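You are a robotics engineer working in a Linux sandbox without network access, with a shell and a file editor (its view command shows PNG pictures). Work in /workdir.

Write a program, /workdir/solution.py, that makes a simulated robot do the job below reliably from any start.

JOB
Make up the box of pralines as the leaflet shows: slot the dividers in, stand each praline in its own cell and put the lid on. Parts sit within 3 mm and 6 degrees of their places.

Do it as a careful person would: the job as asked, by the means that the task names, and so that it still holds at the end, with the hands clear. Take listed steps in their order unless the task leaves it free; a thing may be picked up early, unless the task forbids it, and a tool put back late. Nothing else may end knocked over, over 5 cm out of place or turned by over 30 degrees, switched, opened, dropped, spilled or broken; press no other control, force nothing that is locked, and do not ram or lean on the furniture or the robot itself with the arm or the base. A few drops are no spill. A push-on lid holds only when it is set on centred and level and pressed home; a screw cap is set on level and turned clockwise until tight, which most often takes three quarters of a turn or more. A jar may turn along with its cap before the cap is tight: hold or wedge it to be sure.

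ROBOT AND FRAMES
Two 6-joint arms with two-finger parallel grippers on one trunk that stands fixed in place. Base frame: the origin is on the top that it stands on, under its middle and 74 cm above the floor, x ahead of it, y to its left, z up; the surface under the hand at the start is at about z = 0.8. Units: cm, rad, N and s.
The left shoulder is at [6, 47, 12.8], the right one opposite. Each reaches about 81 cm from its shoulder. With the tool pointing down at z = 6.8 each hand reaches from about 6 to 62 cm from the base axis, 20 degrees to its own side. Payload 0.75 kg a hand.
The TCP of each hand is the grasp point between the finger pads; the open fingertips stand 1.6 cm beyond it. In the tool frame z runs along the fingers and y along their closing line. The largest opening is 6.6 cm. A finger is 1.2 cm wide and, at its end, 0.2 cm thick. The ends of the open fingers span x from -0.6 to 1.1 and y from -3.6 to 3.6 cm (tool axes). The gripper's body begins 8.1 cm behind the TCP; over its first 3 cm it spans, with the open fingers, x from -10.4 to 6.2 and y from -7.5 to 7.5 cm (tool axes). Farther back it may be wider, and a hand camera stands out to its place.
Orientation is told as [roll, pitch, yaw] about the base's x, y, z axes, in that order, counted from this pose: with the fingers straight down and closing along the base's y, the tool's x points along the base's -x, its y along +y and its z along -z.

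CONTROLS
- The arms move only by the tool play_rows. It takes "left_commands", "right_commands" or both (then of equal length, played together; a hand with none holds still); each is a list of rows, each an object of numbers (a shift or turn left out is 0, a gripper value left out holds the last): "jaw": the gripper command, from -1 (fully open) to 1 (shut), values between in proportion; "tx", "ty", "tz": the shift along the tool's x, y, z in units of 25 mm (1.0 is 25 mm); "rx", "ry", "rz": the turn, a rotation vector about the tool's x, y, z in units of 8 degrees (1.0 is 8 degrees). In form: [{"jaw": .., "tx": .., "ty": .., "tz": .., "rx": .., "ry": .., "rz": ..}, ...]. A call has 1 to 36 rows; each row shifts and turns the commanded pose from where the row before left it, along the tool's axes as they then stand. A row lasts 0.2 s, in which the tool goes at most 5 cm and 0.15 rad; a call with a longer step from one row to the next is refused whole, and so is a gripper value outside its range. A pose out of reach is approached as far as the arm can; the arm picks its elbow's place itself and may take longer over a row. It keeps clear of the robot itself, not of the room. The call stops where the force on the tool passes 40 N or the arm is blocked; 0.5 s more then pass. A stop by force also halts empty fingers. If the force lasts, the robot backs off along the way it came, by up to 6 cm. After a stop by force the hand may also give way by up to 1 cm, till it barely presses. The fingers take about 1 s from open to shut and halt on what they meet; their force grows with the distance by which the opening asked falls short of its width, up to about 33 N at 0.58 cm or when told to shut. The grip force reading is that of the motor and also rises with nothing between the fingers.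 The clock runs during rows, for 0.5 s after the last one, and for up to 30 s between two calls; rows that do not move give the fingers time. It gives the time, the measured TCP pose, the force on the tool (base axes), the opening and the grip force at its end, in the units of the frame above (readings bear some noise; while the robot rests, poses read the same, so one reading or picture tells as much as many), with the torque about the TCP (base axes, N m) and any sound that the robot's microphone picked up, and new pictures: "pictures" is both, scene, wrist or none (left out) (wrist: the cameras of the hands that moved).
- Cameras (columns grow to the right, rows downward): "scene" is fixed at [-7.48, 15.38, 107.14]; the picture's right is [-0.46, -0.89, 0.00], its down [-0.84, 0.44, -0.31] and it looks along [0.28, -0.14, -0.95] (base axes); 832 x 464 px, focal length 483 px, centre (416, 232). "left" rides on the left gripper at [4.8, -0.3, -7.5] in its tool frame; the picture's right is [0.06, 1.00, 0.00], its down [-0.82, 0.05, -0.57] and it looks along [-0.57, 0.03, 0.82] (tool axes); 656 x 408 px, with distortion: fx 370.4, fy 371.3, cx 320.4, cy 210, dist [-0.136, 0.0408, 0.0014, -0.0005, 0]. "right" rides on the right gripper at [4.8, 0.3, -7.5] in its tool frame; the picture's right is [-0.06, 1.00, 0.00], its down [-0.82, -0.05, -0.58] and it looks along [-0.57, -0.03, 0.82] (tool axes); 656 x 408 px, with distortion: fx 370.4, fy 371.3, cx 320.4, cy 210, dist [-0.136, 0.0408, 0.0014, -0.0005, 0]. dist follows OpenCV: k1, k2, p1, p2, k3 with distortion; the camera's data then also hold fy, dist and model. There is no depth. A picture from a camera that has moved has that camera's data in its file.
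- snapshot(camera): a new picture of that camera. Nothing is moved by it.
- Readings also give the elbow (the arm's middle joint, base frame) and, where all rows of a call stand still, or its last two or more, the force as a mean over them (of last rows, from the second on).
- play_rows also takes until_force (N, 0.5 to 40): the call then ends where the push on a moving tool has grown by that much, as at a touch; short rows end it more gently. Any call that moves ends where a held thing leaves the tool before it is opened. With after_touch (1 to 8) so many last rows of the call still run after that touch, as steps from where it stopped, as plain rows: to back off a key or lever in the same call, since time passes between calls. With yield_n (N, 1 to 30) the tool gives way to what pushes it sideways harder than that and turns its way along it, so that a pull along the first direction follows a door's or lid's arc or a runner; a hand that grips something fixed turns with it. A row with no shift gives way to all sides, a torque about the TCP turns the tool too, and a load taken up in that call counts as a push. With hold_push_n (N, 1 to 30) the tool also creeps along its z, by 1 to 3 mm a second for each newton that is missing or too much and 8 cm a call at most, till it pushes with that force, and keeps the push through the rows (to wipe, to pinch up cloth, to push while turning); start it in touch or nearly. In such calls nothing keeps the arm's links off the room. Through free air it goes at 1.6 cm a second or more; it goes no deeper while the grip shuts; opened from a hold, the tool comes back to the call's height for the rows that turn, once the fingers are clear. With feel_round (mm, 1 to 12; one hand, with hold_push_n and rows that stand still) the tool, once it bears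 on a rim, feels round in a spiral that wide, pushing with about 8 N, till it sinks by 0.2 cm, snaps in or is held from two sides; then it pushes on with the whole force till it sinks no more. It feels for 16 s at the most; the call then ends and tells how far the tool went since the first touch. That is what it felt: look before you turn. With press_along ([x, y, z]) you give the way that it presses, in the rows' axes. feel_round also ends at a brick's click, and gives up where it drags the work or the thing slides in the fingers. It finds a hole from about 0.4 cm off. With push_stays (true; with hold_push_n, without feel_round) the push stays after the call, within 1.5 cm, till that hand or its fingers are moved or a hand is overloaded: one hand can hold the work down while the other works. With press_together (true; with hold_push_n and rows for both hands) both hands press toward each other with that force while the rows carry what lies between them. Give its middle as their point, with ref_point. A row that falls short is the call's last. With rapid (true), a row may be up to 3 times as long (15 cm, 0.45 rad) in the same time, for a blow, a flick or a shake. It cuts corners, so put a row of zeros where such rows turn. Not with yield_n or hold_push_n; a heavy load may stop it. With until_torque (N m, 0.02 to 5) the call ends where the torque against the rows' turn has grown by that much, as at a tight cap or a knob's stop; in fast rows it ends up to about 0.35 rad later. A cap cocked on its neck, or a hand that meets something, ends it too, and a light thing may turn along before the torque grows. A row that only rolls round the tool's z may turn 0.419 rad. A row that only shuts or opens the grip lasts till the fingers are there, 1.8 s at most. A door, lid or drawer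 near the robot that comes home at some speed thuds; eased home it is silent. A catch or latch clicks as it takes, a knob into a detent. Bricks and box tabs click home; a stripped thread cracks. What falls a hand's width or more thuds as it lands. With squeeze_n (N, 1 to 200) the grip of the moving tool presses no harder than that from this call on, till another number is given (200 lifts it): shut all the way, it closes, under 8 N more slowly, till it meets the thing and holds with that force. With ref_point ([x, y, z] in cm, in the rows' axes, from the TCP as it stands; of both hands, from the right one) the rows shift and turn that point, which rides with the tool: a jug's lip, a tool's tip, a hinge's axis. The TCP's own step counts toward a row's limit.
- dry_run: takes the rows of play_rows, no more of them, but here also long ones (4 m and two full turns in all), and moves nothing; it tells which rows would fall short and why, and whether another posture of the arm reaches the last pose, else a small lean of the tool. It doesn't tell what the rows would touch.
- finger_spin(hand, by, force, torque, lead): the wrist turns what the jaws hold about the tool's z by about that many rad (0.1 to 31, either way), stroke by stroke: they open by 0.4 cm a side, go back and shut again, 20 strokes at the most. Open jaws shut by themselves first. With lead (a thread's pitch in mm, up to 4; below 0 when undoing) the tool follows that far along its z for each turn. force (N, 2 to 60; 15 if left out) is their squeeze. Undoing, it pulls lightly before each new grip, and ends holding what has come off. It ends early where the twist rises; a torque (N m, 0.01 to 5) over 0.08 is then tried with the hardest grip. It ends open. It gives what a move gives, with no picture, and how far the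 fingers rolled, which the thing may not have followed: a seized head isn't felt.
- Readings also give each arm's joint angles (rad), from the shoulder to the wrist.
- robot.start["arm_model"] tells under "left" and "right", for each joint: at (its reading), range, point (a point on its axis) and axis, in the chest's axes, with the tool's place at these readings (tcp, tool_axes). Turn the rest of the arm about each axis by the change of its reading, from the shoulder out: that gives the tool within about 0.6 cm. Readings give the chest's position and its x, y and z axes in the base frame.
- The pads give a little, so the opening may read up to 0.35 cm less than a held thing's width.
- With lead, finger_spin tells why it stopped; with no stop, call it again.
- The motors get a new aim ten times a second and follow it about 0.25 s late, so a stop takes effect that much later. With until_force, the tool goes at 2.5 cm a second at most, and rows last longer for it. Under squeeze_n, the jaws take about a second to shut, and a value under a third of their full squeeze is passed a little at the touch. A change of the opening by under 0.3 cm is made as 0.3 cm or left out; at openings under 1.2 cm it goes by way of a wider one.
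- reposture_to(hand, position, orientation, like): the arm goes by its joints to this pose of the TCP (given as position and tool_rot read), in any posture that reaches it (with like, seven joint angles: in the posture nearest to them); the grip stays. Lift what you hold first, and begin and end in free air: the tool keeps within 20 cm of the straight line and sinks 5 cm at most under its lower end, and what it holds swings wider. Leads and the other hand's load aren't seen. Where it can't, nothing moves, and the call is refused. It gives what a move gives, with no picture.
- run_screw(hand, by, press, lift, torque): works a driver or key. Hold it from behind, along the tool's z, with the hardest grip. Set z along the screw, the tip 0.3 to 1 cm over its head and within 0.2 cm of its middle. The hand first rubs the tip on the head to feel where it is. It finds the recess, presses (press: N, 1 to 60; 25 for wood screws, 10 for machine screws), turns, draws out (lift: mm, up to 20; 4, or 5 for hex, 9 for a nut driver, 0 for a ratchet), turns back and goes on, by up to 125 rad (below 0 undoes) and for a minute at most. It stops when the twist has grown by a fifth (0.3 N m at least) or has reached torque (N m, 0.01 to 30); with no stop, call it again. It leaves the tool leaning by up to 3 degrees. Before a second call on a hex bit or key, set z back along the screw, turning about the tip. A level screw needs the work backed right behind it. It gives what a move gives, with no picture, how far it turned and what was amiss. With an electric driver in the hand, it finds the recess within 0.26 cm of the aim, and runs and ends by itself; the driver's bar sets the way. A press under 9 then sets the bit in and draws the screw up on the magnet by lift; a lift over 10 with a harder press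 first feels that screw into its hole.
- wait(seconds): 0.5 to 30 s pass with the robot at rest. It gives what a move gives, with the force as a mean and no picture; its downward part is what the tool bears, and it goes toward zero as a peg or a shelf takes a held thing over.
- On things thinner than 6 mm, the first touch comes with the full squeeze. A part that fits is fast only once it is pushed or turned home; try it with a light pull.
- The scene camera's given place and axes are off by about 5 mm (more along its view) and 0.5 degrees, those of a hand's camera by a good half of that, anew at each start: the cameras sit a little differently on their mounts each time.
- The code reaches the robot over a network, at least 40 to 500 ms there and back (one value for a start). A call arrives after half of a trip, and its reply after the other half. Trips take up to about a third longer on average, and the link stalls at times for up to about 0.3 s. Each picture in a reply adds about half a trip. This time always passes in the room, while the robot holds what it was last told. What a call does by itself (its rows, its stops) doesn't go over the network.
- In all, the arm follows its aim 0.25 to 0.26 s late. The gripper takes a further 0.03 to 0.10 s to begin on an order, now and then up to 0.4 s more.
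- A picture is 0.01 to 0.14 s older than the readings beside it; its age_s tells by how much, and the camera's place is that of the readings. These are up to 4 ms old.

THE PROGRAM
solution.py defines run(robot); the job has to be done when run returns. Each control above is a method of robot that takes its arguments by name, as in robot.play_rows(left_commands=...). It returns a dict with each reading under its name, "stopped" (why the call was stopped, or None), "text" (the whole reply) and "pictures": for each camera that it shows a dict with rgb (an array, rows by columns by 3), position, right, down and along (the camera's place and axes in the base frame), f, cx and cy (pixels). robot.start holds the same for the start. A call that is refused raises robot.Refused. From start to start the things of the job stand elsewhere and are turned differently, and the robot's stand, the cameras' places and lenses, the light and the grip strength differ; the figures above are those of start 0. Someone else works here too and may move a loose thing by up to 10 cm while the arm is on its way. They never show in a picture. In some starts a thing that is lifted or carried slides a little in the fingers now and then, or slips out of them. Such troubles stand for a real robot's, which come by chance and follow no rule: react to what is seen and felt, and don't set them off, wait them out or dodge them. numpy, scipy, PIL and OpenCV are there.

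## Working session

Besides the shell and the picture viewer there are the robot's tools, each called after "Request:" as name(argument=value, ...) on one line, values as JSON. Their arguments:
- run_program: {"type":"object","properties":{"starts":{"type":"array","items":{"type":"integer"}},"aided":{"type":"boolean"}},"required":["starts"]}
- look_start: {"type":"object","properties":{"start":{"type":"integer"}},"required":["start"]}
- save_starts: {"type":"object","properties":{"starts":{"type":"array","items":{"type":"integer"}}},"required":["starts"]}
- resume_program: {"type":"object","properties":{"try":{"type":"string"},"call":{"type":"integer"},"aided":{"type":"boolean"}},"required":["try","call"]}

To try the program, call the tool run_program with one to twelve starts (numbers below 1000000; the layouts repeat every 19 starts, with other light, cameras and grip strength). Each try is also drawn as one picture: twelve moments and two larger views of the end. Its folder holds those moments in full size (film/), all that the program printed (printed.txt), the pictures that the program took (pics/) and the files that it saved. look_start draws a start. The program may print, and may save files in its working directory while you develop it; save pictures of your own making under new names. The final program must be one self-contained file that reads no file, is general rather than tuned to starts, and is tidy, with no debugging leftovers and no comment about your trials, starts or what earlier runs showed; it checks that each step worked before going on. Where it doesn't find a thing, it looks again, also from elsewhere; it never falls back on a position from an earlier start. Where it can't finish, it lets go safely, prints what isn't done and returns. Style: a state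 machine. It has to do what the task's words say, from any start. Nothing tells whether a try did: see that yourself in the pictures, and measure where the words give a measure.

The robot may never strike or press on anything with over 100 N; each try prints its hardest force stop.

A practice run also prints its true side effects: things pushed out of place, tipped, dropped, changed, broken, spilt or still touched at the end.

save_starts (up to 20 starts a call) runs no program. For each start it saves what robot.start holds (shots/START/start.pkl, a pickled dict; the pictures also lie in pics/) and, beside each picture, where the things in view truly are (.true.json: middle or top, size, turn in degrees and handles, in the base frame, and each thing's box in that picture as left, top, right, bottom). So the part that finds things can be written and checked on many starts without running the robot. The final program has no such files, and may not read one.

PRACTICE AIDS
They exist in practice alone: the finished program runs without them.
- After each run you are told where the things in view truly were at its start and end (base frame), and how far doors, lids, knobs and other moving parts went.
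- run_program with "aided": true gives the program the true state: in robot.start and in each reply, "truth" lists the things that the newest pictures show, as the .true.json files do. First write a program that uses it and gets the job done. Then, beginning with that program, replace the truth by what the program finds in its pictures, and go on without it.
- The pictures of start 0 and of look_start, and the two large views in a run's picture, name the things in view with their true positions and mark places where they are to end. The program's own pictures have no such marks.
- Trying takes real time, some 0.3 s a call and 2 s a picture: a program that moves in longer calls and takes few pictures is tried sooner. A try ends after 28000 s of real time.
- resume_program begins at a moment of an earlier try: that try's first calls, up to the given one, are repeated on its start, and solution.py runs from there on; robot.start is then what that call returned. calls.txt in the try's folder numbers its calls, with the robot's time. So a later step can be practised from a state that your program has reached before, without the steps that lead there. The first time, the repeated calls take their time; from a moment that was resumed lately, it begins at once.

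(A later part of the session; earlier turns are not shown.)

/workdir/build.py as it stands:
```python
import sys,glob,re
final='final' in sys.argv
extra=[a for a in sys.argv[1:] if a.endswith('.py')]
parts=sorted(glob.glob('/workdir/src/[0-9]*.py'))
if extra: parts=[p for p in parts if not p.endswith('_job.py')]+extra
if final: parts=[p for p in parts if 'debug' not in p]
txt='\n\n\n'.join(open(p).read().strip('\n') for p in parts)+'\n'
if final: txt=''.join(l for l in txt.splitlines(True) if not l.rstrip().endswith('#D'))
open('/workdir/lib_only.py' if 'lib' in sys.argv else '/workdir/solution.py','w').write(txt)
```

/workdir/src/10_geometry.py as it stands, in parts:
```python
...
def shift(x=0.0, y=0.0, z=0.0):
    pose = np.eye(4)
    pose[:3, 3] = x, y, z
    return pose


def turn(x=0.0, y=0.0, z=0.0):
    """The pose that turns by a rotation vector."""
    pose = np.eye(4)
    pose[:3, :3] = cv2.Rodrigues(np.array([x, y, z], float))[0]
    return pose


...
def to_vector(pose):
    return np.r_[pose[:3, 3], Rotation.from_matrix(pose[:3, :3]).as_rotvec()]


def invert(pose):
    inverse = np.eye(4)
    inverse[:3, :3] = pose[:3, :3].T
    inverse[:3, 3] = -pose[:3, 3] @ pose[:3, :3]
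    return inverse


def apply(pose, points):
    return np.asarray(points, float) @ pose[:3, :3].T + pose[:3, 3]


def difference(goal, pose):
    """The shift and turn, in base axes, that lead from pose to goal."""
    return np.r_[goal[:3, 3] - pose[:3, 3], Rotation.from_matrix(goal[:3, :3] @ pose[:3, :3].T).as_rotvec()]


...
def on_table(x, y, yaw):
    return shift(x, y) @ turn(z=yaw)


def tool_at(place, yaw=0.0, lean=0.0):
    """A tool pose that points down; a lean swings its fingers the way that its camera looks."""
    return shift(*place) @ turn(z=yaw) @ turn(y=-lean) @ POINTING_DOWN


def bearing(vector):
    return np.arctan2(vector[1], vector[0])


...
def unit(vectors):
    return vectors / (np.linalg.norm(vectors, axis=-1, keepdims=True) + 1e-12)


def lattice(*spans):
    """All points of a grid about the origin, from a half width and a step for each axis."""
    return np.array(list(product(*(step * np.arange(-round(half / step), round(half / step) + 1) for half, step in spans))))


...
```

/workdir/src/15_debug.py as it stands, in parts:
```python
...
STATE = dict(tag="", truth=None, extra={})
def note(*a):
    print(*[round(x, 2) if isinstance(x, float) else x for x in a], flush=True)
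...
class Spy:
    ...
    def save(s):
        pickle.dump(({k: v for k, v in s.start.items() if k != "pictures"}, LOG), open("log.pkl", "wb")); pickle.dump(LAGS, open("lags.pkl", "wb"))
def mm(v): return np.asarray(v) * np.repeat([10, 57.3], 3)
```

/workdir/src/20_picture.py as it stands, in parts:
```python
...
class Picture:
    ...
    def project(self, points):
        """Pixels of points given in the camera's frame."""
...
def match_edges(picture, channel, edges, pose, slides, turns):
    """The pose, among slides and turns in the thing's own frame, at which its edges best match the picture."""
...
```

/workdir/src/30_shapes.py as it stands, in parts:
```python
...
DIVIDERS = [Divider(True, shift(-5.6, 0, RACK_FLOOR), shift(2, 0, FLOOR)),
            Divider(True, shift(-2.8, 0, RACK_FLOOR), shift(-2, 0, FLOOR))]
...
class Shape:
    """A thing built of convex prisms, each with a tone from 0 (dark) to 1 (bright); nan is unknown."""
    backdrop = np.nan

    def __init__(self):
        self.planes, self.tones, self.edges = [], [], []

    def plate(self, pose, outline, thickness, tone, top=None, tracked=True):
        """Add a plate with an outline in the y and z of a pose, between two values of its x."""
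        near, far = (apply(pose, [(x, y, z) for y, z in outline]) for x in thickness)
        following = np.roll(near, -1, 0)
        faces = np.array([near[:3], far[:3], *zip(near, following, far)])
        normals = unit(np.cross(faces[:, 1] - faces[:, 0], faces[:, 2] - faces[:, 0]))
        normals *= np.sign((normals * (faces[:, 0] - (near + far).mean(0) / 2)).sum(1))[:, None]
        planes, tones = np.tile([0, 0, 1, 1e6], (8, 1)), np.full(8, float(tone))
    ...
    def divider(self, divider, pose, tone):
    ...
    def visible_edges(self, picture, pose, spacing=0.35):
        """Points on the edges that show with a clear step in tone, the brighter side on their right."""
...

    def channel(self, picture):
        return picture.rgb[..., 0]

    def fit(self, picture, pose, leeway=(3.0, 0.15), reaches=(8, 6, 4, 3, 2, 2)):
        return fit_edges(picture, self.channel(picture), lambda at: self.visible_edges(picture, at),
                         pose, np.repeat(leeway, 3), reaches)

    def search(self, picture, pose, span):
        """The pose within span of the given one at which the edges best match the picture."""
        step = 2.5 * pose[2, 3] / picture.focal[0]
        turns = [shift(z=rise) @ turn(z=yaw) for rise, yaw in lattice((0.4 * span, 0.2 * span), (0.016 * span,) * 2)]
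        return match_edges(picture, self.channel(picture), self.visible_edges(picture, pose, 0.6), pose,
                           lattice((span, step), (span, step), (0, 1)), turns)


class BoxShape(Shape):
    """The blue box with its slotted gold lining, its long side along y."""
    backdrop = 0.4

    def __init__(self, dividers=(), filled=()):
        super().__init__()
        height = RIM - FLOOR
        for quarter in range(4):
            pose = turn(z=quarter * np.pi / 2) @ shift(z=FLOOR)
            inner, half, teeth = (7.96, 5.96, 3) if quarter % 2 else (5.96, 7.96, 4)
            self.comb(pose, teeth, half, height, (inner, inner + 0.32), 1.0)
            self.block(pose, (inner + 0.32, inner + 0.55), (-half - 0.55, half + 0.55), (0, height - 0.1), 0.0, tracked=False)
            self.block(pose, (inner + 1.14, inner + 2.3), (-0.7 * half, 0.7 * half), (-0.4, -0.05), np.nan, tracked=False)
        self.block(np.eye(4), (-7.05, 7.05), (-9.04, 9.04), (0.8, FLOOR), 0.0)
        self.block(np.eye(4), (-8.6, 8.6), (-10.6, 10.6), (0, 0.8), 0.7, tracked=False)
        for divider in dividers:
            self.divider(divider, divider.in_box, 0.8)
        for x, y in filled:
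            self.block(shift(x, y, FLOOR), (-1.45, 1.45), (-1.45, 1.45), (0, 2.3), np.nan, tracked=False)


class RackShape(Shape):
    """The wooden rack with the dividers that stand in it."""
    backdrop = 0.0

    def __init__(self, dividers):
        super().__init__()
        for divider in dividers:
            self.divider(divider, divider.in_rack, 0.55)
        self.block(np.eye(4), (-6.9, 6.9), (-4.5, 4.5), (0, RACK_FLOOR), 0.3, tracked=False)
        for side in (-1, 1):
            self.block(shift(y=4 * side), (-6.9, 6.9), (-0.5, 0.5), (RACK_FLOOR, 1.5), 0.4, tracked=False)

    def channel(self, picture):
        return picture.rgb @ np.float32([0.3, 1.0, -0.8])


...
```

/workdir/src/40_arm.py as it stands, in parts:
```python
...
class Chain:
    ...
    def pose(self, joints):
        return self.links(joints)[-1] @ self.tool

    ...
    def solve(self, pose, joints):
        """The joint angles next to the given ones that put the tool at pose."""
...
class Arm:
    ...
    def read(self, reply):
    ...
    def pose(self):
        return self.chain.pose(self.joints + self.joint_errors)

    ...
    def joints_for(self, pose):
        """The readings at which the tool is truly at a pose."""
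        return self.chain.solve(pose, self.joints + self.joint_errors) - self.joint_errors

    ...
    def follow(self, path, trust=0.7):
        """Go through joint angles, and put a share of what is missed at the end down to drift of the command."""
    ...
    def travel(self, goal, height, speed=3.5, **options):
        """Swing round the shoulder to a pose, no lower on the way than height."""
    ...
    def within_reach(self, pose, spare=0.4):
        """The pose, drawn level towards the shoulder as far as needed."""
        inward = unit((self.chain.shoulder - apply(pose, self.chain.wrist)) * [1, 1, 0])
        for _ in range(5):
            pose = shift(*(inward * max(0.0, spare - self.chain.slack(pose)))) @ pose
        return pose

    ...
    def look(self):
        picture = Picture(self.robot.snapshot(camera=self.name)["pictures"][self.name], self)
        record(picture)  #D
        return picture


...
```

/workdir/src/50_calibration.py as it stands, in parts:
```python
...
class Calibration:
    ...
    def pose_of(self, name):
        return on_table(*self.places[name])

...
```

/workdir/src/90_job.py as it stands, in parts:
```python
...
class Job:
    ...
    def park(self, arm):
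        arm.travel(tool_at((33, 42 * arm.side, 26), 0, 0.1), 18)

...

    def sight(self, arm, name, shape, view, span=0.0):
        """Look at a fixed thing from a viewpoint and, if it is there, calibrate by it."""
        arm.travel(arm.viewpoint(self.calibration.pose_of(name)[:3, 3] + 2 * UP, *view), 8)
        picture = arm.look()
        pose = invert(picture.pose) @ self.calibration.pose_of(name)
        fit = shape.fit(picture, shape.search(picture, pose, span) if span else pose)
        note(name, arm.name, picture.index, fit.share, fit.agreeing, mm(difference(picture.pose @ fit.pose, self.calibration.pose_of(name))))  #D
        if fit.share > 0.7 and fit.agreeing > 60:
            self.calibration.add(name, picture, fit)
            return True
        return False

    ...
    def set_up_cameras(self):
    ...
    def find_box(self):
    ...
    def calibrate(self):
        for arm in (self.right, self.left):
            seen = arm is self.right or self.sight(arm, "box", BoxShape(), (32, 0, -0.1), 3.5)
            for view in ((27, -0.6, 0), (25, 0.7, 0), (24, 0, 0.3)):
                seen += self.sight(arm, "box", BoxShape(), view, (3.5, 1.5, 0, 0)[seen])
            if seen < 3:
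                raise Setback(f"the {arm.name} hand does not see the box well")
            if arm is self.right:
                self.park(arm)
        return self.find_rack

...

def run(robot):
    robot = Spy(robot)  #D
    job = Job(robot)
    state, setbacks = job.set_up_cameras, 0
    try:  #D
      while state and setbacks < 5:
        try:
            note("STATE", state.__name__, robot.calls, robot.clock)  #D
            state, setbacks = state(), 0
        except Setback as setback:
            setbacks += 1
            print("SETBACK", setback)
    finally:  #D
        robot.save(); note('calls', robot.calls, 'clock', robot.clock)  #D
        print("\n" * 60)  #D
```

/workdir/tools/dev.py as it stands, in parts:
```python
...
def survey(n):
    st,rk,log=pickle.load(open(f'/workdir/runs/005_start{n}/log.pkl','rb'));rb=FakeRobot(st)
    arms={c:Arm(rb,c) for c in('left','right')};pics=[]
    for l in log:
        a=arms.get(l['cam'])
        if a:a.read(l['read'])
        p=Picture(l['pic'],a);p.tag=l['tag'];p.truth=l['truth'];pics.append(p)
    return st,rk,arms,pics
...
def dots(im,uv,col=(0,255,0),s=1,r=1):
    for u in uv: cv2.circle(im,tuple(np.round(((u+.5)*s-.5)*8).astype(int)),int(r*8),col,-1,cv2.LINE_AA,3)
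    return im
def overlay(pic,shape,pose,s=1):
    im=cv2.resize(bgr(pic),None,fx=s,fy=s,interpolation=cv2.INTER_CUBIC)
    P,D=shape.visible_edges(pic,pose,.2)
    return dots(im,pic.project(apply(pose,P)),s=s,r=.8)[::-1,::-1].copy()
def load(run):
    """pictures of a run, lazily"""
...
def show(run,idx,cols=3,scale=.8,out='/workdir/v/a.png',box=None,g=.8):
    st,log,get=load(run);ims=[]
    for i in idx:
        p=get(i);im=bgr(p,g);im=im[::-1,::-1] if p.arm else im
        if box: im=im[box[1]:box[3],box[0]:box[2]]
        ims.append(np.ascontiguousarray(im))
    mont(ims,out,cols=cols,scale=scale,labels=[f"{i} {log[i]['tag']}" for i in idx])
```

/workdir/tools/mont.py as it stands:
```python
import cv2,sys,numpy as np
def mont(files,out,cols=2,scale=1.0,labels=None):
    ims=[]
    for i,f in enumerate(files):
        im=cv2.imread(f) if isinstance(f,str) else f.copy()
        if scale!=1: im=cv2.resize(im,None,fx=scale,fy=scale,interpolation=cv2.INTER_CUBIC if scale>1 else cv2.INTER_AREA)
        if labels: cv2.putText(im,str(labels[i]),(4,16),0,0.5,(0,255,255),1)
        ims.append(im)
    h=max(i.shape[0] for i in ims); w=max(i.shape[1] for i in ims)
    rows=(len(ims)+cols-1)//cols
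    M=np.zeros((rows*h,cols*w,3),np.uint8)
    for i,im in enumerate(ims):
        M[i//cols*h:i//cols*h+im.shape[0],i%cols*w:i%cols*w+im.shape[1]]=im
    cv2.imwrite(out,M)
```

```bash
cd /workdir && grep -v '^$' runs/013_start2/printed.txt | head -75 && cat > t16.py <<'E'
exec(open('tools/dev.py').read())
st,log,get=load('013_start5');ims=[]
for i in (7,8,9,10):
    p=get(i);B=BoxShape();g=invert(p.pose)@on_table(31,-5,0)
    f=B.fit(p,B.search(p,g,3.5));print(i,f.share,f.agreeing,mm(difference(p.pose@f.pose,on_table(31,-5,0))))
    ims.append(overlay(p,B,f.pose))
mont(ims,'v/a.png',cols=2)
E
python3 t16.py
```

```text
STATE set_up_cameras 0 0
STATE find_box 10 14.7
box right 7 0.94 246 [ 8.89 -9.98  4.97  0.29 -2.84 -0.1 ]
STATE calibrate 15 20.0
box right 8 0.95 186 [-0.8  -0.13  0.06 -0.15 -0.04  0.05]
box right 9 0.85 229 [-0.06  0.36 -0.95 -0.02 -0.32 -0.04]
box right 10 0.91 156 [ 0.    0.32  0.36  0.01 -0.06 -0.02]
box left 11 0.72 155 [17.03 -3.23 10.2  -2.76 -3.23 -3.17]
box left 12 0.46 137 [-4.02 -6.06 -7.28 -1.8   1.28 -1.42]
box left 13 0.96 232 [-1.78 -4.92 -7.64  4.56 -1.78  0.15]
box left 14 0.97 167 [-0.67 -0.69 -6.3   0.6   0.39  0.11]
STATE find_rack 30 53.3
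rack left 15 0.94 430 [ -8.31 -14.8   -8.67   0.67  -0.68  -0.  ]
rack left 16 0.93 384 [-0.4  -2.78 -1.02  0.   -0.45  0.31]
STATE post_watch 34 61.3
watch gap 40
STATE take_divider 35 67.2
  locate rack 17 0.97 124 [ 0.51 -2.49  0.32]
  approach 1 [-0.08 -0.39 -1.2   0.24 -0.04  0.2 ]
  grip 0.07 33.0
STATE slot_divider 41 77.5
  locate box 18 0.93 85 [-0.76  1.72 -0.18]
  locate box 19 0.76 145 [ 0.31 -0.91 -0.59]
  watch 0.99 130 slip [ 0.45 -0.11 -0.14] at [ 0.2   4.4  29.45  3.02  0.47 -0.11]
  approach 2 [ 0.04  0.13  0.43 -0.11  0.16 -0.06]
  pressed [0.94 0.59 0.35 0.02 0.03 0.2 ] [-2.2, 2.7, 6.6]
  locate box 20 0.75 144 [ 1.33 -0.37 -0.08]
  watch 0.97 140 slip [-0.31  1.1  -0.21] at [-0.89 -0.91  0.75 -0.23  0.18 -0.22]
STATE take_divider 50 94.2
  locate rack 21 0.99 128 [ 0.45 -2.2   0.34]
  approach 2 [-0.21  0.94 -0.79 -0.01 -0.08  0.15]
  grip 0.07 33.2
STATE slot_divider 57 106.4
  locate box 22 0.92 117 [0.31 2.34 0.43]
  locate box 23 0.7 179 [ 1.41 -0.35 -0.05]
  watch 0.84 114 slip [ 0.5   0.06 -0.07] at [-0.28  2.97 32.57  2.87  0.03 -0.01]
  approach 3 [-0.27 -0.36 -1.34  0.01  0.03 -0.01]
  pressed [-1.03 -0.06  0.5   0.06 -0.04 -0.22] [1.0, -2.6, 10.5]
  locate box 24 0.68 176 [ 0.21 -0.06 -0.31]
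  watch 0.9 54 slip [ 0.35 -0.75  0.2 ] at [ 0.95  0.38 -1.26  0.14  0.04  0.23]
STATE take_divider 67 125.4
  locate rack 25 0.99 90 [ 0.56 -0.28 -0.24]
  approach 1 [ 0.25  0.17  1.13 -0.12  0.1   0.2 ]
  grip 0.1 33.1
STATE slot_divider 73 135.2
  locate box 26 0.9 152 [-1.81  1.63 -0.04]
  locate box 27 0.85 275 [ 0.04 -0.25 -0.46]
  watch 0.78 62 slip [ 2.78  0.48 -0.17] at [ 3.71  5.51 29.9   4.32 -0.11  0.1 ]
  approach 4 [-0.04 -0.91  0.99  0.02  0.24  0.01]
  pressed [-0.62  0.29 -0.15  0.02  0.08 -0.16] [0.2, -0.7, 5.3]
  locate box 28 0.78 254 [-0.45  0.09 -1.26]
  watch 0.97 35 slip [-1.86  0.07  0.25] at [-0.31 -2.5   0.22  0.17  0.03  0.16]
STATE take_divider 84 159.1
  locate rack 29 0.98 62 [ 0.61 -0.43 -0.43]
  approach 1 [ 0.62 -0.18 -1.04  0.24  0.14 -0.33]
  grip 0.1 32.8
STATE slot_divider 90 171.3
  locate box 30 0.91 188 [-2.61  1.91  0.32]
  locate box 31 0.87 289 [-0.61  0.45 -0.86]
  watch 0.77 72 slip [ 1.15 -0.15 -0.34] at [ 0.32  6.04 31.75  3.62  0.78 -0.18]
  approach 3 [ 0.16  0.01  0.1  -0.16 -0.14 -0.17]
  pressed [  0.95   3.72 -16.39   1.19   0.5    0.15] [-5.6, 6.6, 32.4]
  locate box 32 0.8 266 [-0.97 -0.04 -0.75]
  watch 0.88 73 slip [-0.19  0.7  -0.21] at [-4.05  0.62 17.1  -0.7   1.24 -0.13]
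SETBACK the divider did not go into its slots
STATE slot_divider 99 192.1
  locate box 33 0.91 194 [-2.21  2.07  0.07]
  locate box 34 0.85 283 [-0.73  0.19 -0.67]
  watch 0.74 63 slip [0.84 0.62 0.58] at [ 2.5   1.57 33.91  4.39  0.77 -0.31]
  approach 4 [0.8  0.08 1.34 0.17 0.17 0.14]
  pressed [  1.69   1.04 -10.67   0.47   0.26   0.25] [-4.2, 4.7, 26.5]
  locate box 35 0.81 271 [-1.07 -0.26 -0.31]
  watch 0.97 66 slip [0.79 0.88 5.5 ] at [-1.11  2.4  11.53  5.24  0.52 -0.26]
SETBACK the divider did not go into its slots
STATE slot_divider 109 211.0
7 0.7619047619047619 192 [-11.8   -4.92  19.15   1.42   2.54  -2.92]
8 0.821256038647343 170 [ -3.57 -11.54 -19.22  -0.69   1.35  -2.38]
9 0.7679180887372014 225 [ -2.36  -3.16 -16.63  -0.31   1.82  -2.41]
10 0.6534090909090909 115 [ -9.28 -23.34   5.98   0.22   1.83  -2.48]
```

View /workdir/v/a.png

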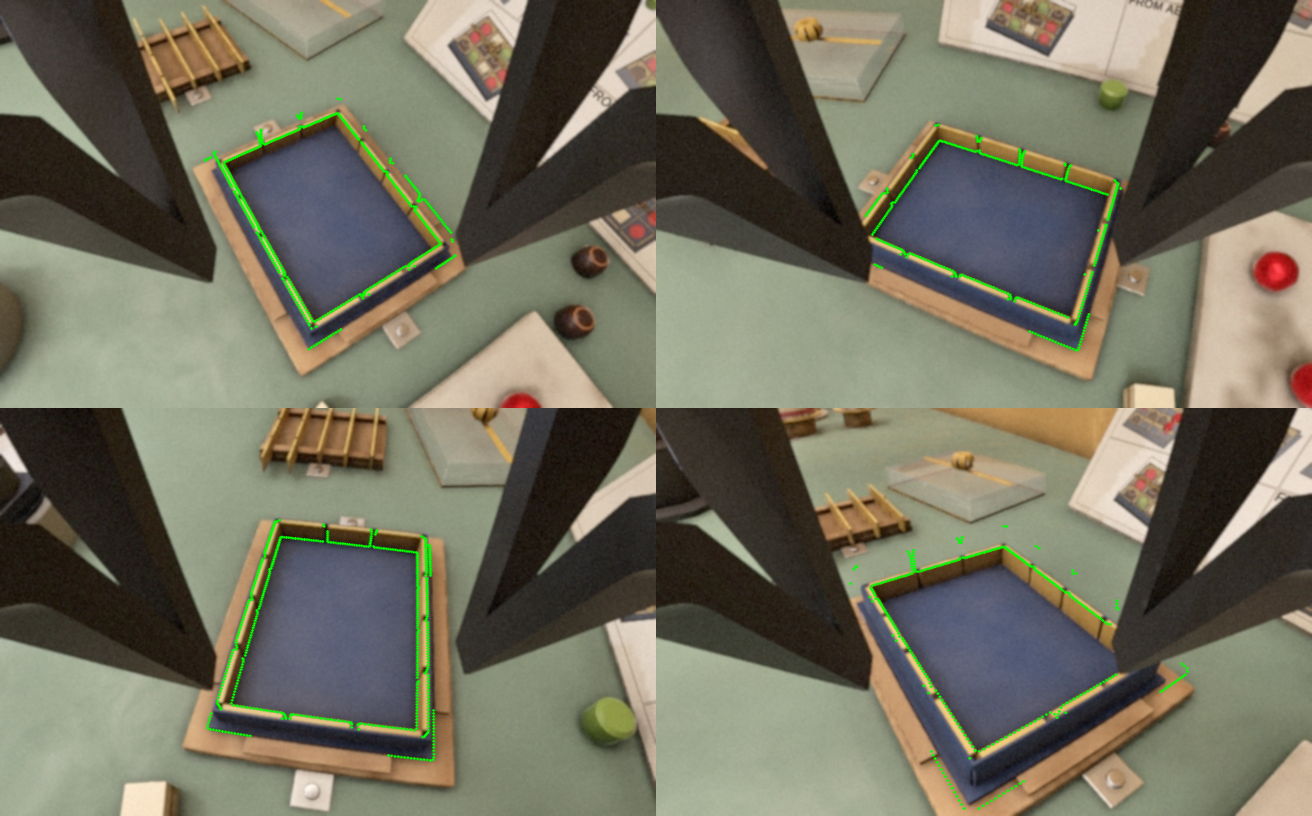

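```bash
cd /workdir && cat > t17.py <<'E'
exec(open('tools/dev.py').read())
st,log,get=load('013_start2');ims=[]
for i in (27,31,32,35):
    p=get(i);e=p.extra;k=e['k'];S=BoxShape(DIVIDERS[:k]);S.edges=[];S.divider(DIVIDERS[k],e['div'],.8)
    S.plate(e['tool'], [(-2.4, -3), (2.4, -3), (0.4, 1.7), (-0.4, 1.7)], (-0.9, 1.2), np.nan, tracked=False)
    im=overlay(p,S,e['box'],3)
    ims.append(im[360:860,620:1340])
mont(ims,'v/a.png',cols=2)
show('013_start2',[26,30],cols=2,scale=1,out='v/b.png')
E
python3 t17.py
```

```text
(no output)
```

View /workdir/v/a.png

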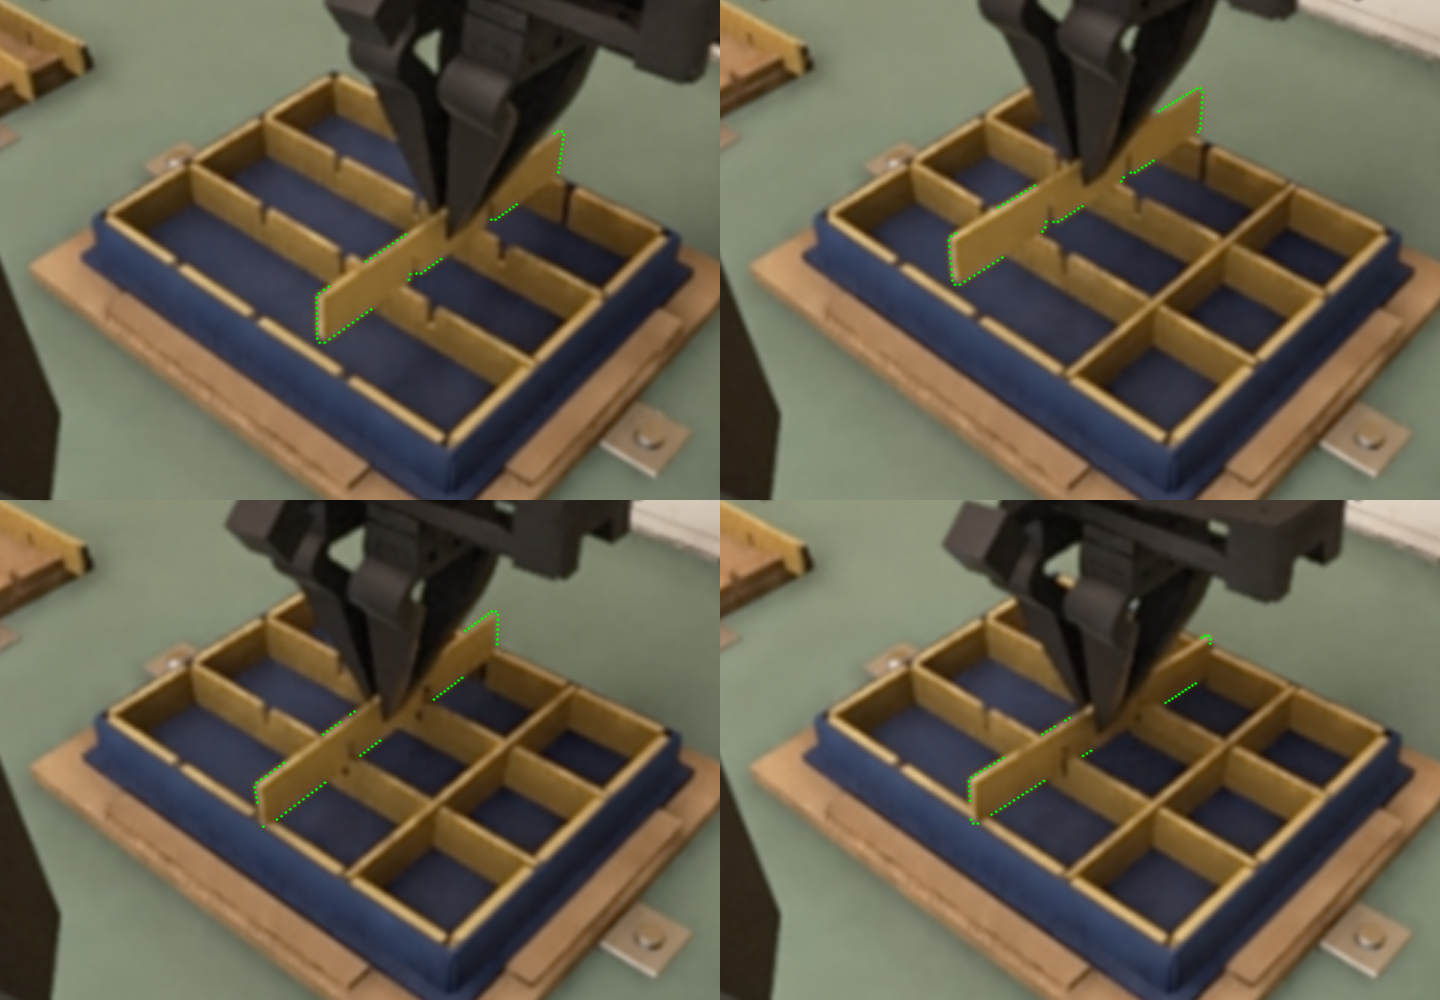

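View /workdir/v/b.png

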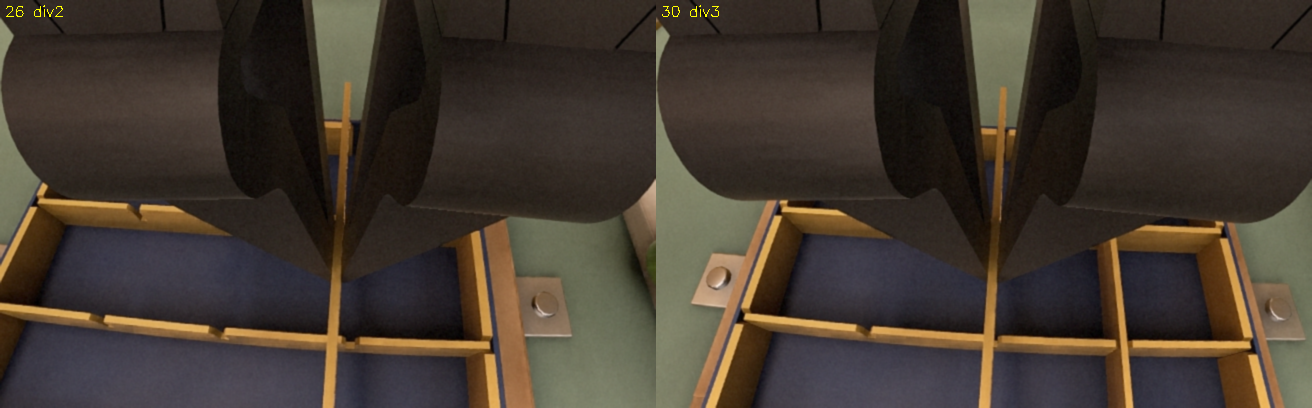

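```bash
cd /workdir && cat > t17.py <<'E'
exec(open('tools/dev.py').read())
st,log,get=load('013_start2');ims=[]
box=None
for i in (30,33,36,39,42):
    p=get(i);S=BoxShape(DIVIDERS[:3])
    if box is None:
        q=get(31);box=q.pose@q.extra['box'];box=on_table(box[0,3],box[1,3],bearing(box[:3,0]));print(box[:3,3])
    for lee in ((0.15, 0.006),(1,.05)):
        f=S.fit(p,invert(p.pose)@box,lee,(6,4,3,2))
        print(i,lee,f.share,f.agreeing,mm(to_vector(invert(f.pose)@invert(p.arm.mount)))[:3],mm(difference(p.arm.pose,p.pose@f.pose@invert(box)@p.arm.pose)))
    if i in(30,36):
        f=S.fit(p,invert(p.pose)@box,(0.15, 0.006),(6,4,3,2))
        im=overlay(p,S,f.pose,2)
        L=np.array([(0.22+x,y,0.6) for x in np.arange(-6.2,6.2,.3) for y in(-.105,.105)])
        im=dots(im[::-1,::-1].copy(),p.project(apply(invert(p.arm.mount),L)),(0,0,255),2,.8)[::-1,::-1]
        ims.append(im[150:816].copy())
mont(ims,'v/a.png',cols=1)
E
python3 t17.py
```

```text
[30.75  9.96  0.  ]
30 (0.15, 0.006) 0.912621359223301 188 [-1.29  0.58 67.28] [-2.28  1.33  0.32 -0.42 -0.02 -0.1 ]
30 (1, 0.05) 0.912621359223301 188 [-1.28  0.67 67.29] [-2.27  1.42  0.33 -0.49  0.   -0.12]
33 (0.15, 0.006) 0.9065420560747663 194 [ 3.9   2.74 68.05] [-1.89  1.51  0.06 -0.41 -0.05 -0.12]
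33 (1, 0.05) 0.9205607476635514 197 [ 3.91  2.89 68.06] [-1.89  1.66  0.08 -0.52 -0.04 -0.13]
36 (0.15, 0.006) 0.8450704225352113 180 [ 0.26 -1.07 67.01] [-2.03 -0.78  0.08  0.33 -0.1  -0.1 ]
36 (1, 0.05) 0.8271028037383178 177 [ 0.25 -1.27 67.  ] [-2.04 -0.98  0.08  0.46 -0.1  -0.08]
39 (0.15, 0.006) 0.8976744186046511 193 [ 3.    1.56 64.97] [-0.57 -0.6   0.33 -0.32 -0.06  0.01]
39 (1, 0.05) 0.8976744186046511 193 [ 2.99  1.62 64.97] [-0.57 -0.54  0.33 -0.37 -0.07  0.  ]
42 (0.15, 0.006) 0.9223300970873787 190 [ 4.03  0.09 61.48] [-1.82 -0.15  0.02 -0.31 -0.   -0.11]
42 (1, 0.05) 0.926829268292683 190 [ 4.04  0.17 61.48] [-1.81 -0.07  0.03 -0.37  0.02 -0.12]
```

View /workdir/v/a.png

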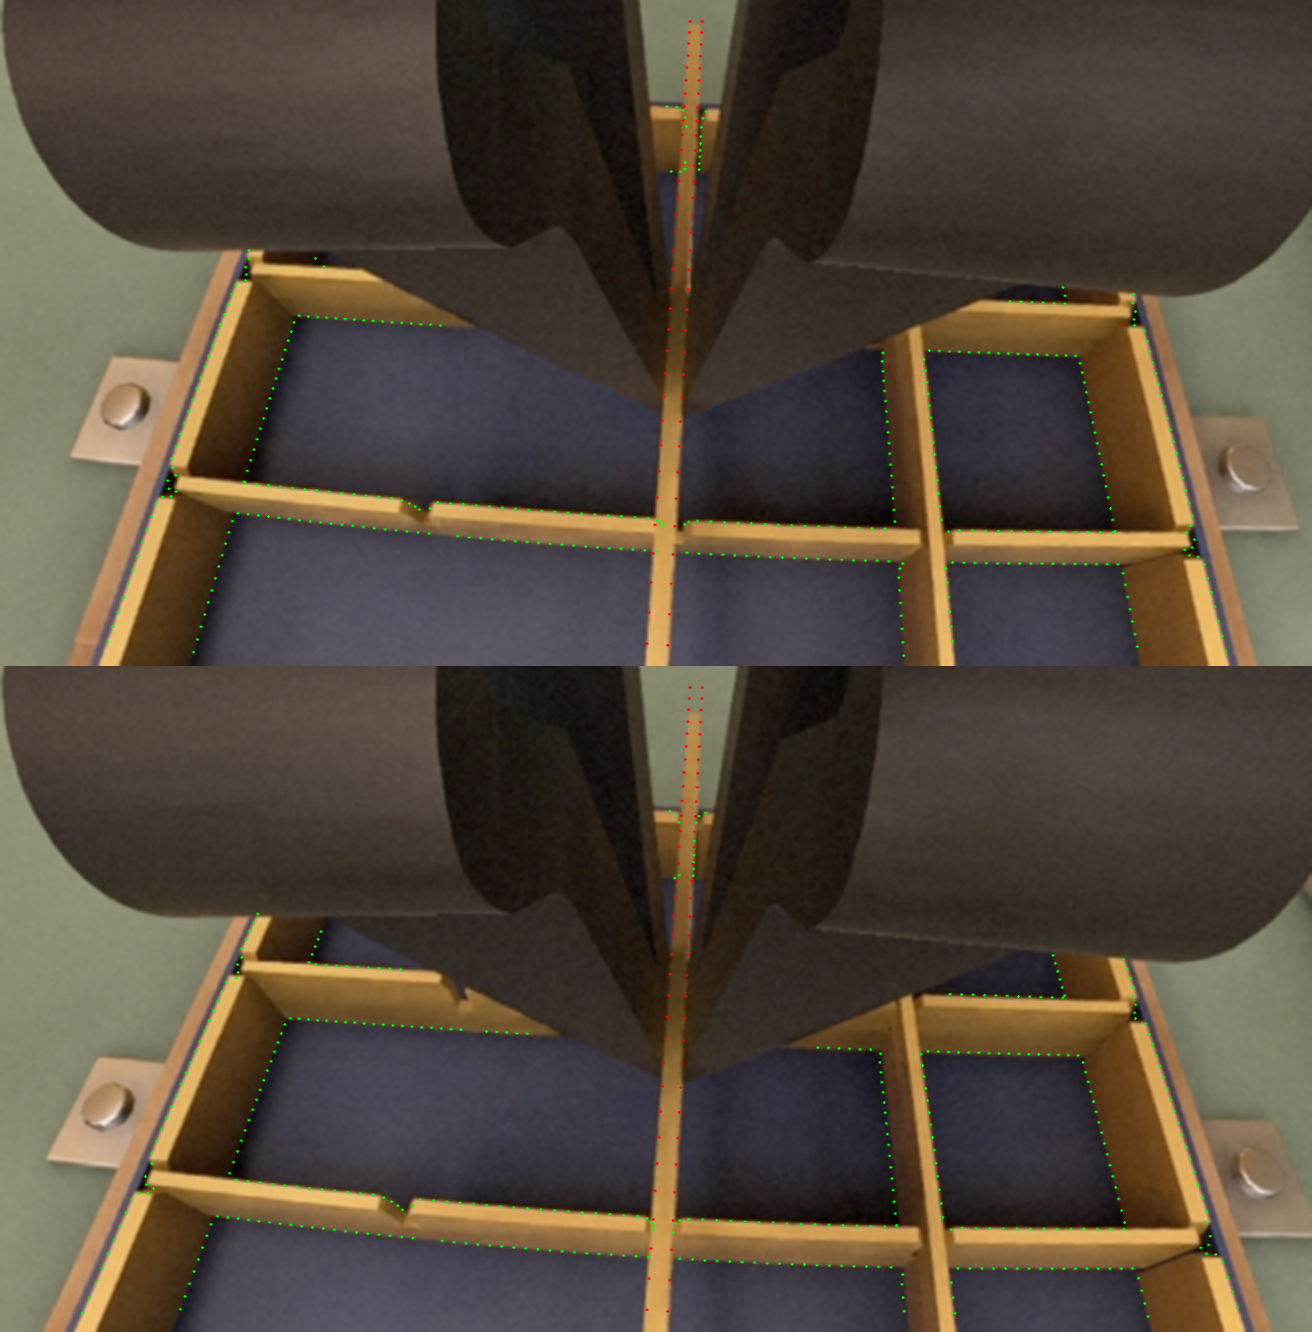

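```bash
cd /workdir && python3 - <<'E'
s=open('src/30_shapes.py').read()
s=s.replace('''    def channel(self, picture):
        return picture.rgb[..., 0]
''','''    def channel(self, picture):
        return picture.rgb @ np.float32(self.mix)
''')
s=s.replace('''    backdrop = np.nan

    def __init__(self):
        self.planes''','''    backdrop = np.nan
    mix = (1.0, 0.0, -0.6)  # the blend of red, green and blue in which the tones show

    def __init__(self):
        self.planes''')
s=s.replace('''
    def channel(self, picture):
        return picture.rgb @ np.float32([0.3, 1.0, -0.8])
''','')
s=s.replace('''    backdrop = 0.0

''','''    backdrop = 0.0
    mix = (0.3, 1.0, -0.8)

''')
open('src/30_shapes.py','w').write(s)
E
cat > t18.py <<'E'
exec(open('tools/dev.py').read())
BOX={20:(21,0),21:(31,10),24:(31,-5),26:(31,10),27:(31,10),28:(31,10),31:(31,10),35:(31,10)}
sets=[]
for run,b,idx in (('013_start5',(31,-5),(7,8,9,10)),('013_start2',(31,10),(7,8,9,10,11,12,13,14))):
    st,log,get=load(run)
    for i in idx:
        p=get(i);a=p.arm;a.joint_errors=np.zeros(6);sets.append((run,i,p,b))
for n in BOX:
    st,rk,arms,pics=survey(n)
    for i in (16,17,19,24,28): sets.append((n,i,pics[i],BOX[n]))
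for w in (0,.4,.7,1.0):
    B=BoxShape();B.mix=(1,0,-w);sh=[]
    for run,i,p,b in sets:
        g=invert(p.pose)@on_table(*b,0)
        f=B.fit(p,B.search(p,g,3.5));sh.append(f.share)
    sh=np.array(sh);print(w,np.median(sh).round(2),(sh<.8).sum(),(sh<.7).sum(),len(sh),np.sort(sh)[:8],sh[:12])
E
python3 t18.py
```

```text
0 0.89 13 5 52 [0.4  0.55 0.58 0.65 0.66 0.72 0.76 0.76] [0.76 0.66 0.76 0.79 0.94 0.95 0.58 0.9  0.72 0.97 0.96 0.55]
0.4 0.92 6 2 52 [0.41 0.6  0.72 0.76 0.8  0.8  0.82 0.83] [0.87 0.9  0.82 0.8  0.96 0.96 0.93 0.95 0.72 0.97 0.96 0.97]
0.7 0.92 4 2 52 [0.39 0.58 0.72 0.77 0.8  0.83 0.83 0.85] [0.9  0.95 0.9  0.92 0.97 0.96 0.96 0.97 0.72 0.99 0.95 0.97]
1.0 0.93 3 2 52 [0.52 0.57 0.8  0.83 0.84 0.86 0.86 0.87] [0.92 0.95 0.96 0.94 0.99 0.96 0.99 0.97 0.97 1.   0.9  0.97]
```

```bash
cd /workdir && python3 - <<'E'
s=open('src/30_shapes.py').read()
s=s.replace("mix = (1.0, 0.0, -0.6)","mix = (1.0, 0.0, -0.9)")
i=s.index("    def search(self");j=s.index("class BoxShape")
s=s[:i]+'''    def search(self, picture, pose, span):
        """The best fit within span of a pose; on a poor one, the search goes on at other heights."""
        step, fits = 2.5 * pose[2, 3] / picture.focal[0], []
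        turns = [turn(z=yaw) for yaw, in lattice((0.016 * span, 0.016 * span))]
        for rise in np.array([0, 0.3, -0.3, 0.6, -0.6, 0.9, -0.9]) * span:
            start = shift(*(rise * unit(-pose[:3, 3]))) @ pose
            start = match_edges(picture, self.channel(picture), self.visible_edges(picture, start, 0.6), start,
                                lattice((span, step), (span, step), (0, 1)), turns)
            fits.append(self.fit(picture, start))
            if fits[-1].share > 0.87:
                break
        return max(fits, key=lambda fit: fit.share * (fit.agreeing > 40))


'''+s[j:]
open('src/30_shapes.py','w').write(s)
s=open('src/90_job.py').read()
s=s.replace("fit = shape.fit(picture, shape.search(picture, pose, span) if span else pose)","fit = shape.search(picture, pose, span)").replace("view, span=0.0):","view, span=1.0):").replace("(3.5, 1.5, 0, 0)[seen]","(3.5, 2, 1, 1)[seen]").replace("fit.share > 0.7 and","fit.share > 0.75 and")
open('src/90_job.py','w').write(s)
s=open('t18.py').read()
s=s.replace("(0,.4,.7,1.0)","(.9,)").replace("B.fit(p,B.search(p,g,3.5))","B.search(p,g,3.5)")+"print(time.process_time())"
open('t18.py','w').write(s)
E
python3 t18.py
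cat > exp4.py <<'E'
exec(open('/dev/null').read())
E
python3 - <<'E'
s=open('/workdir/src/90_job.py').read()
s=s[:s.index('def run(robot)')]+'''
def run(robot):
    robot = Spy(robot)
    job = Job(robot)
    try:
        job.set_up_cameras(); job.find_box(); job.calibrate()
        box = job.calibration.pose_of('box'); B = BoxShape()
        for arm, yaw, lean in ((job.left, -.5, 0), (job.right, 1.0, .35)):
            goal = arm.within_reach(box @ tool_at((-4, 2 * arm.side, 11), yaw, lean), 2)
            arm.travel(goal, 12); target = arm.joints_for(goal)
            for j in range(6):
                for way in (1, -1):
                    e = np.eye(6)[j] * way * .035
                    arm.follow([target - e * s for s in (.5, 1, 1, 1, .7, .4, .15, 0)])
                    STATE['tag'] = f'play {j} {way}'
                    p = arm.look(); f = B.fit(p, invert(p.pose) @ box, (.5, .02), (6, 4, 3, 2))
                    true = arm.chain.solve(box @ invert(f.pose) @ invert(arm.mount), arm.joints + arm.joint_errors)
                    note(arm.name[0], j, way, f.share, (true - arm.joints - arm.joint_errors) * 1000)
            job.park(arm)
    finally:
        robot.save()
'''
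open('/workdir/exp4.py','w').write(s)
E
python3 build.py exp4.py
```

```text
0.9 0.93 1 0 52 [0.8  0.83 0.84 0.85 0.86 0.87 0.89 0.9 ] [0.92 0.95 0.95 0.94 0.98 0.96 0.98 0.97 0.97 1.   0.91 0.97]
16.251017638
```

Request:
run_program(starts=[2,5])

```text
start 2: the program ran to its end; ended at 136 s after 82 calls; force stops 0; side effects: none; picture: runs/014_start2/film.png
truly, at the start (base frame, cm): long divider middle [20.9, 36.0, 1.7], turned -90.0 degrees; long divider middle [23.7, 36.0, 1.7], turned -90.0 degrees; short divider middle [26.5, 36.0, 1.7], turned -90.0 degrees; short divider middle [29.3, 36.0, 1.7], turned -90.0 degrees; short divider middle [32.1, 36.0, 1.7], turned -90.0 degrees; dark praline middle [49.1, 1.4, 1.2], turned -140.0 degrees; dark praline middle [42.7, -35.0, 1.2], turned 162.0 degrees; dark praline middle [43.4, -9.4, 1.2], turned 29.0 degrees; dark praline middle [35.5, -26.6, 2.6], turned 141.0 degrees; cherry praline middle [35.4, -14.7, 2.7], turned 142.0 degrees; cherry praline middle [19.2, -9.7, 1.3], turned -171.0 degrees; cherry praline middle [12.3, -5.3, 1.3], turned 55.0 degrees; cherry praline middle [12.5, -17.6, 1.3], turned -17.0 degrees; pistachio praline middle [32.0, -6.8, 2.6], turned 147.0 degrees; pistachio praline middle [18.9, -21.5, 1.2], turned 102.0 degrees; layered praline middle [43.9, -2.4, 1.2], turned 8.0 degrees
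truly, at the end (base frame, cm): long divider middle [20.9, 36.0, 1.7], turned -90.0 degrees; long divider middle [23.7, 36.0, 1.7], turned -90.0 degrees; short divider middle [26.5, 36.0, 1.7], turned -90.0 degrees; short divider middle [29.3, 36.0, 1.7], turned -90.0 degrees; short divider middle [32.1, 36.0, 1.7], turned -90.0 degrees; dark praline middle [49.1, 1.4, 1.2], turned -140.0 degrees; dark praline middle [42.7, -35.0, 1.2], turned 162.0 degrees; dark praline middle [43.4, -9.4, 1.2], turned 29.0 degrees; dark praline middle [35.5, -26.6, 2.6], turned 141.0 degrees; cherry praline middle [35.4, -14.7, 2.7], turned 142.0 degrees; cherry praline middle [19.2, -9.7, 1.3], turned -171.0 degrees; cherry praline middle [12.3, -5.3, 1.3], turned 55.0 degrees; cherry praline middle [12.5, -17.6, 1.3], turned -17.0 degrees; pistachio praline middle [32.0, -6.8, 2.6], turned 147.0 degrees; pistachio praline middle [18.9, -21.5, 1.2], turned 102.0 degrees; layered praline middle [43.9, -2.4, 1.2], turned 8.0 degrees
box right 7 0.99 259 [ 9.19 -9.12  4.54  0.24 -3.11 -0.08]
box right 8 0.95 186 [-0.42 -0.9  -0.1  -0.1   0.14 -0.08]
box right 9 0.97 256 [-0.3  -0.54 -0.51  0.07 -0.13  0.  ]
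box right 10 0.95 164 [ 0.2  -0.    0.26 -0.07 -0.06 -0.06]
box left 11 0.97 186 [19.8  -0.69  1.33  2.57 -4.53 -2.13]
box left 12 0.98 285 [-0.46  3.36  0.18  0.26 -0.2   0.05]
box left 13 0.99 224 [ 3.42  1.7  -0.55  0.29  0.01  0.04]
box left 14 0.98 161 [ 0.8   2.78 -1.21  0.23 -0.43  0.29]
l 0 1 0.96 [ 0.57 -2.27  6.69  2.92 -7.23 -1.45]
l 0 -1 0.98 [-0.1  -1.36  5.59  3.95 -5.38 -2.21]
l 1 1 0.96 [ 0.04 -0.19  4.55  3.17 -4.28 -2.59]
l 1 -1 0.97 [-0.42 -1.78  6.31  3.58 -5.92 -1.89]
l 2 1 0.93 [ 0.39  0.14  3.32  2.74 -1.81 -0.05]
l 2 -1 0.96 [ 0.4  -2.33  7.06  3.   -6.97 -0.63]
l 3 1 0.97 [ 0.15 -1.4   5.09  3.07 -3.09 -2.22]
l 3 -1 0.96 [ 0.21  0.22  3.53  3.2  -2.63 -1.22]
l 4 1 0.97 [ 0.58 -1.56  6.25  2.13 -5.63 -1.17]
l 4 -1 0.97 [-0.56 -1.95  6.94  3.81 -7.4  -1.68]
l 5 1 0.97 [-0.43 -1.36  5.81  3.4  -5.82 -1.71]
l 5 -1 0.95 [-0.21 -2.44  7.26  3.79 -7.8  -2.28]
r 0 1 0.96 [ -0.66  -7.58  14.9    3.92 -13.1   -3.07]
r 0 -1 0.94 [ -1.26  -7.01  13.53   4.98 -12.01  -4.96]
r 1 1 0.92 [ -0.59  -6.29  11.26   3.78 -10.44  -2.69]
r 1 -1 0.93 [ -0.54  -7.    12.67   4.24 -11.67  -3.97]
r 2 1 0.95 [ 0.12 -4.4   9.31  1.63 -8.98 -0.46]
r 2 -1 0.93 [-0.66 -5.66 11.    4.28 -9.9  -3.29]
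r 3 1 0.91 [ -0.64  -7.49  14.08   3.28 -12.73  -3.18]
r 3 -1 0.92 [ -0.95  -8.14  15.81   4.56 -14.8   -3.91]
r 4 1 0.94 [ -0.85  -6.39  11.88   4.62 -11.13  -4.68]
r 4 -1 0.94 [ 0.1  -5.56  9.67  3.67 -8.12 -2.8 ]
r 5 1 0.92 [ -0.56  -7.11  13.5    3.83 -12.73  -3.3 ]
r 5 -1 0.94 [ -0.25  -5.82  11.72   2.79 -11.22  -1.16]

start 5: the program ran to its end; ended at 142 s after 82 calls; force stops 0; side effects: none; picture: runs/014_start5/film.png
truly, at the start (base frame, cm): long divider middle [20.9, 21.0, 1.7], turned -90.0 degrees; long divider middle [23.7, 21.0, 1.7], turned -90.0 degrees; short divider middle [26.5, 21.0, 1.7], turned -90.0 degrees; short divider middle [29.3, 21.0, 1.7], turned -90.0 degrees; short divider middle [32.1, 21.0, 1.7], turned -90.0 degrees; dark praline middle [33.0, -33.9, 2.6], turned 144.0 degrees; dark praline middle [49.4, -21.5, 1.2], turned 129.0 degrees; dark praline middle [38.7, -50.4, 1.2], turned -10.0 degrees; dark praline middle [43.7, -24.3, 1.2], turned 51.0 degrees; cherry praline middle [45.7, -43.5, 1.3], turned -121.0 degrees; cherry praline middle [26.3, -49.3, 1.3], turned 65.0 degrees; cherry praline middle [26.7, -28.8, 2.7], turned 169.0 degrees; cherry praline middle [34.1, -26.1, 2.7], turned 69.0 degrees; pistachio praline middle [18.1, -28.9, 1.2], turned -99.0 degrees; pistachio praline middle [50.3, -10.5, 1.2], turned 175.0 degrees; layered praline middle [32.7, -52.0, 1.2], turned 80.0 degrees
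truly, at the end (base frame, cm): long divider middle [20.9, 21.0, 1.7], turned -90.0 degrees; long divider middle [23.7, 21.0, 1.7], turned -90.0 degrees; short divider middle [26.5, 21.0, 1.7], turned -90.0 degrees; short divider middle [29.3, 21.0, 1.7], turned -90.0 degrees; short divider middle [32.1, 21.0, 1.7], turned -90.0 degrees; dark praline middle [33.0, -33.9, 2.6], turned 144.0 degrees; dark praline middle [49.4, -21.5, 1.2], turned 129.0 degrees; dark praline middle [38.7, -50.4, 1.2], turned -10.0 degrees; dark praline middle [43.7, -24.3, 1.2], turned 51.0 degrees; cherry praline middle [45.7, -43.5, 1.3], turned -121.0 degrees; cherry praline middle [26.3, -49.3, 1.3], turned 65.0 degrees; cherry praline middle [26.7, -28.8, 2.7], turned 169.0 degrees; cherry praline middle [34.1, -26.1, 2.7], turned 69.0 degrees; pistachio praline middle [18.1, -28.9, 1.2], turned -99.0 degrees; pistachio praline middle [50.3, -10.5, 1.2], turned 175.0 degrees; layered praline middle [32.7, -52.0, 1.2], turned 80.0 degrees
box right 7 0.93 230 [-11.75  -2.29  -0.72   0.96   3.12  -2.67]
box right 8 0.87 190 [-1.69 -3.6  -0.69 -0.11  0.37 -0.15]
box right 9 0.94 278 [-0.16  0.73  0.71  0.23  0.16 -0.09]
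box right 10 0.94 155 [ 0.59 -0.49  1.02  0.16  0.04 -0.09]
box left 11 0.98 265 [  0.41 -14.77   3.88  -1.34  -1.    -0.55]
box left 12 0.98 293 [-0.05  0.14  0.22 -0.16 -0.07  0.11]
box left 13 0.9 188 [ 0.45  0.8  -0.55  0.09 -0.08  0.05]
box left 14 0.97 171 [ 0.61  0.92  0.54  0.02 -0.12  0.2 ]
l 0 1 0.97 [ 1.18 -2.13  1.69 -0.42 -1.74  2.72]
l 0 -1 0.96 [ 0.52 -2.84  3.18  1.63 -2.81  0.73]
l 1 1 0.96 [ 0.66 -1.88  1.02  1.2  -1.26 -0.2 ]
l 1 -1 0.97 [ 0.81 -2.95  2.99  0.45 -2.76  1.49]
l 2 1 0.97 [ 0.54 -1.49  1.16  1.02 -1.63  1.12]
l 2 -1 0.97 [ 1.01 -2.72  1.56  0.29 -2.03  0.51]
l 3 1 0.98 [ 0.36 -3.76  4.94  1.1  -5.54  0.75]
l 3 -1 0.97 [ 0.79 -4.02  5.7   1.28 -5.27  0.32]
l 4 1 0.97 [ 1.09 -3.52  5.47 -0.35 -5.83  0.79]
l 4 -1 0.97 [ 0.51 -3.17  3.9   0.83 -3.61  0.81]
l 5 1 0.97 [ 0.21 -2.69  3.33  0.56 -3.58  1.05]
l 5 -1 0.96 [ 0.21 -4.38  5.98  1.02 -5.65  0.29]
r 0 1 0.9 [ -0.68  -3.08   8.18   3.7  -11.27  -8.25]
r 0 -1 0.91 [ 0.51 -2.26  6.6   1.37 -9.54 -4.61]
r 1 1 0.89 [  0.06  -2.7    8.14   2.02 -12.18  -4.28]
r 1 -1 0.9 [  0.48  -3.04   8.26   1.1  -11.58  -4.19]
r 2 1 0.91 [  0.29  -3.38   7.92   2.76 -10.83  -5.17]
r 2 -1 0.86 [  0.71  -3.11   7.87   0.69 -11.13  -3.73]
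r 3 1 0.91 [ -0.08  -2.27   6.95   2.43 -10.18  -5.33]
r 3 -1 0.91 [  1.31  -2.91   9.15  -0.78 -12.3   -1.97]
r 4 1 0.88 [  0.38  -2.63   7.83   1.87 -11.5   -5.03]
r 4 -1 0.91 [  0.26  -2.56   7.73   1.09 -10.86  -4.86]
r 5 1 0.88 [  0.38  -3.38   8.44   1.14 -11.81  -3.82]
r 5 -1 0.92 [ 0.71 -2.25  6.69  1.18 -9.64 -2.9 ]
```

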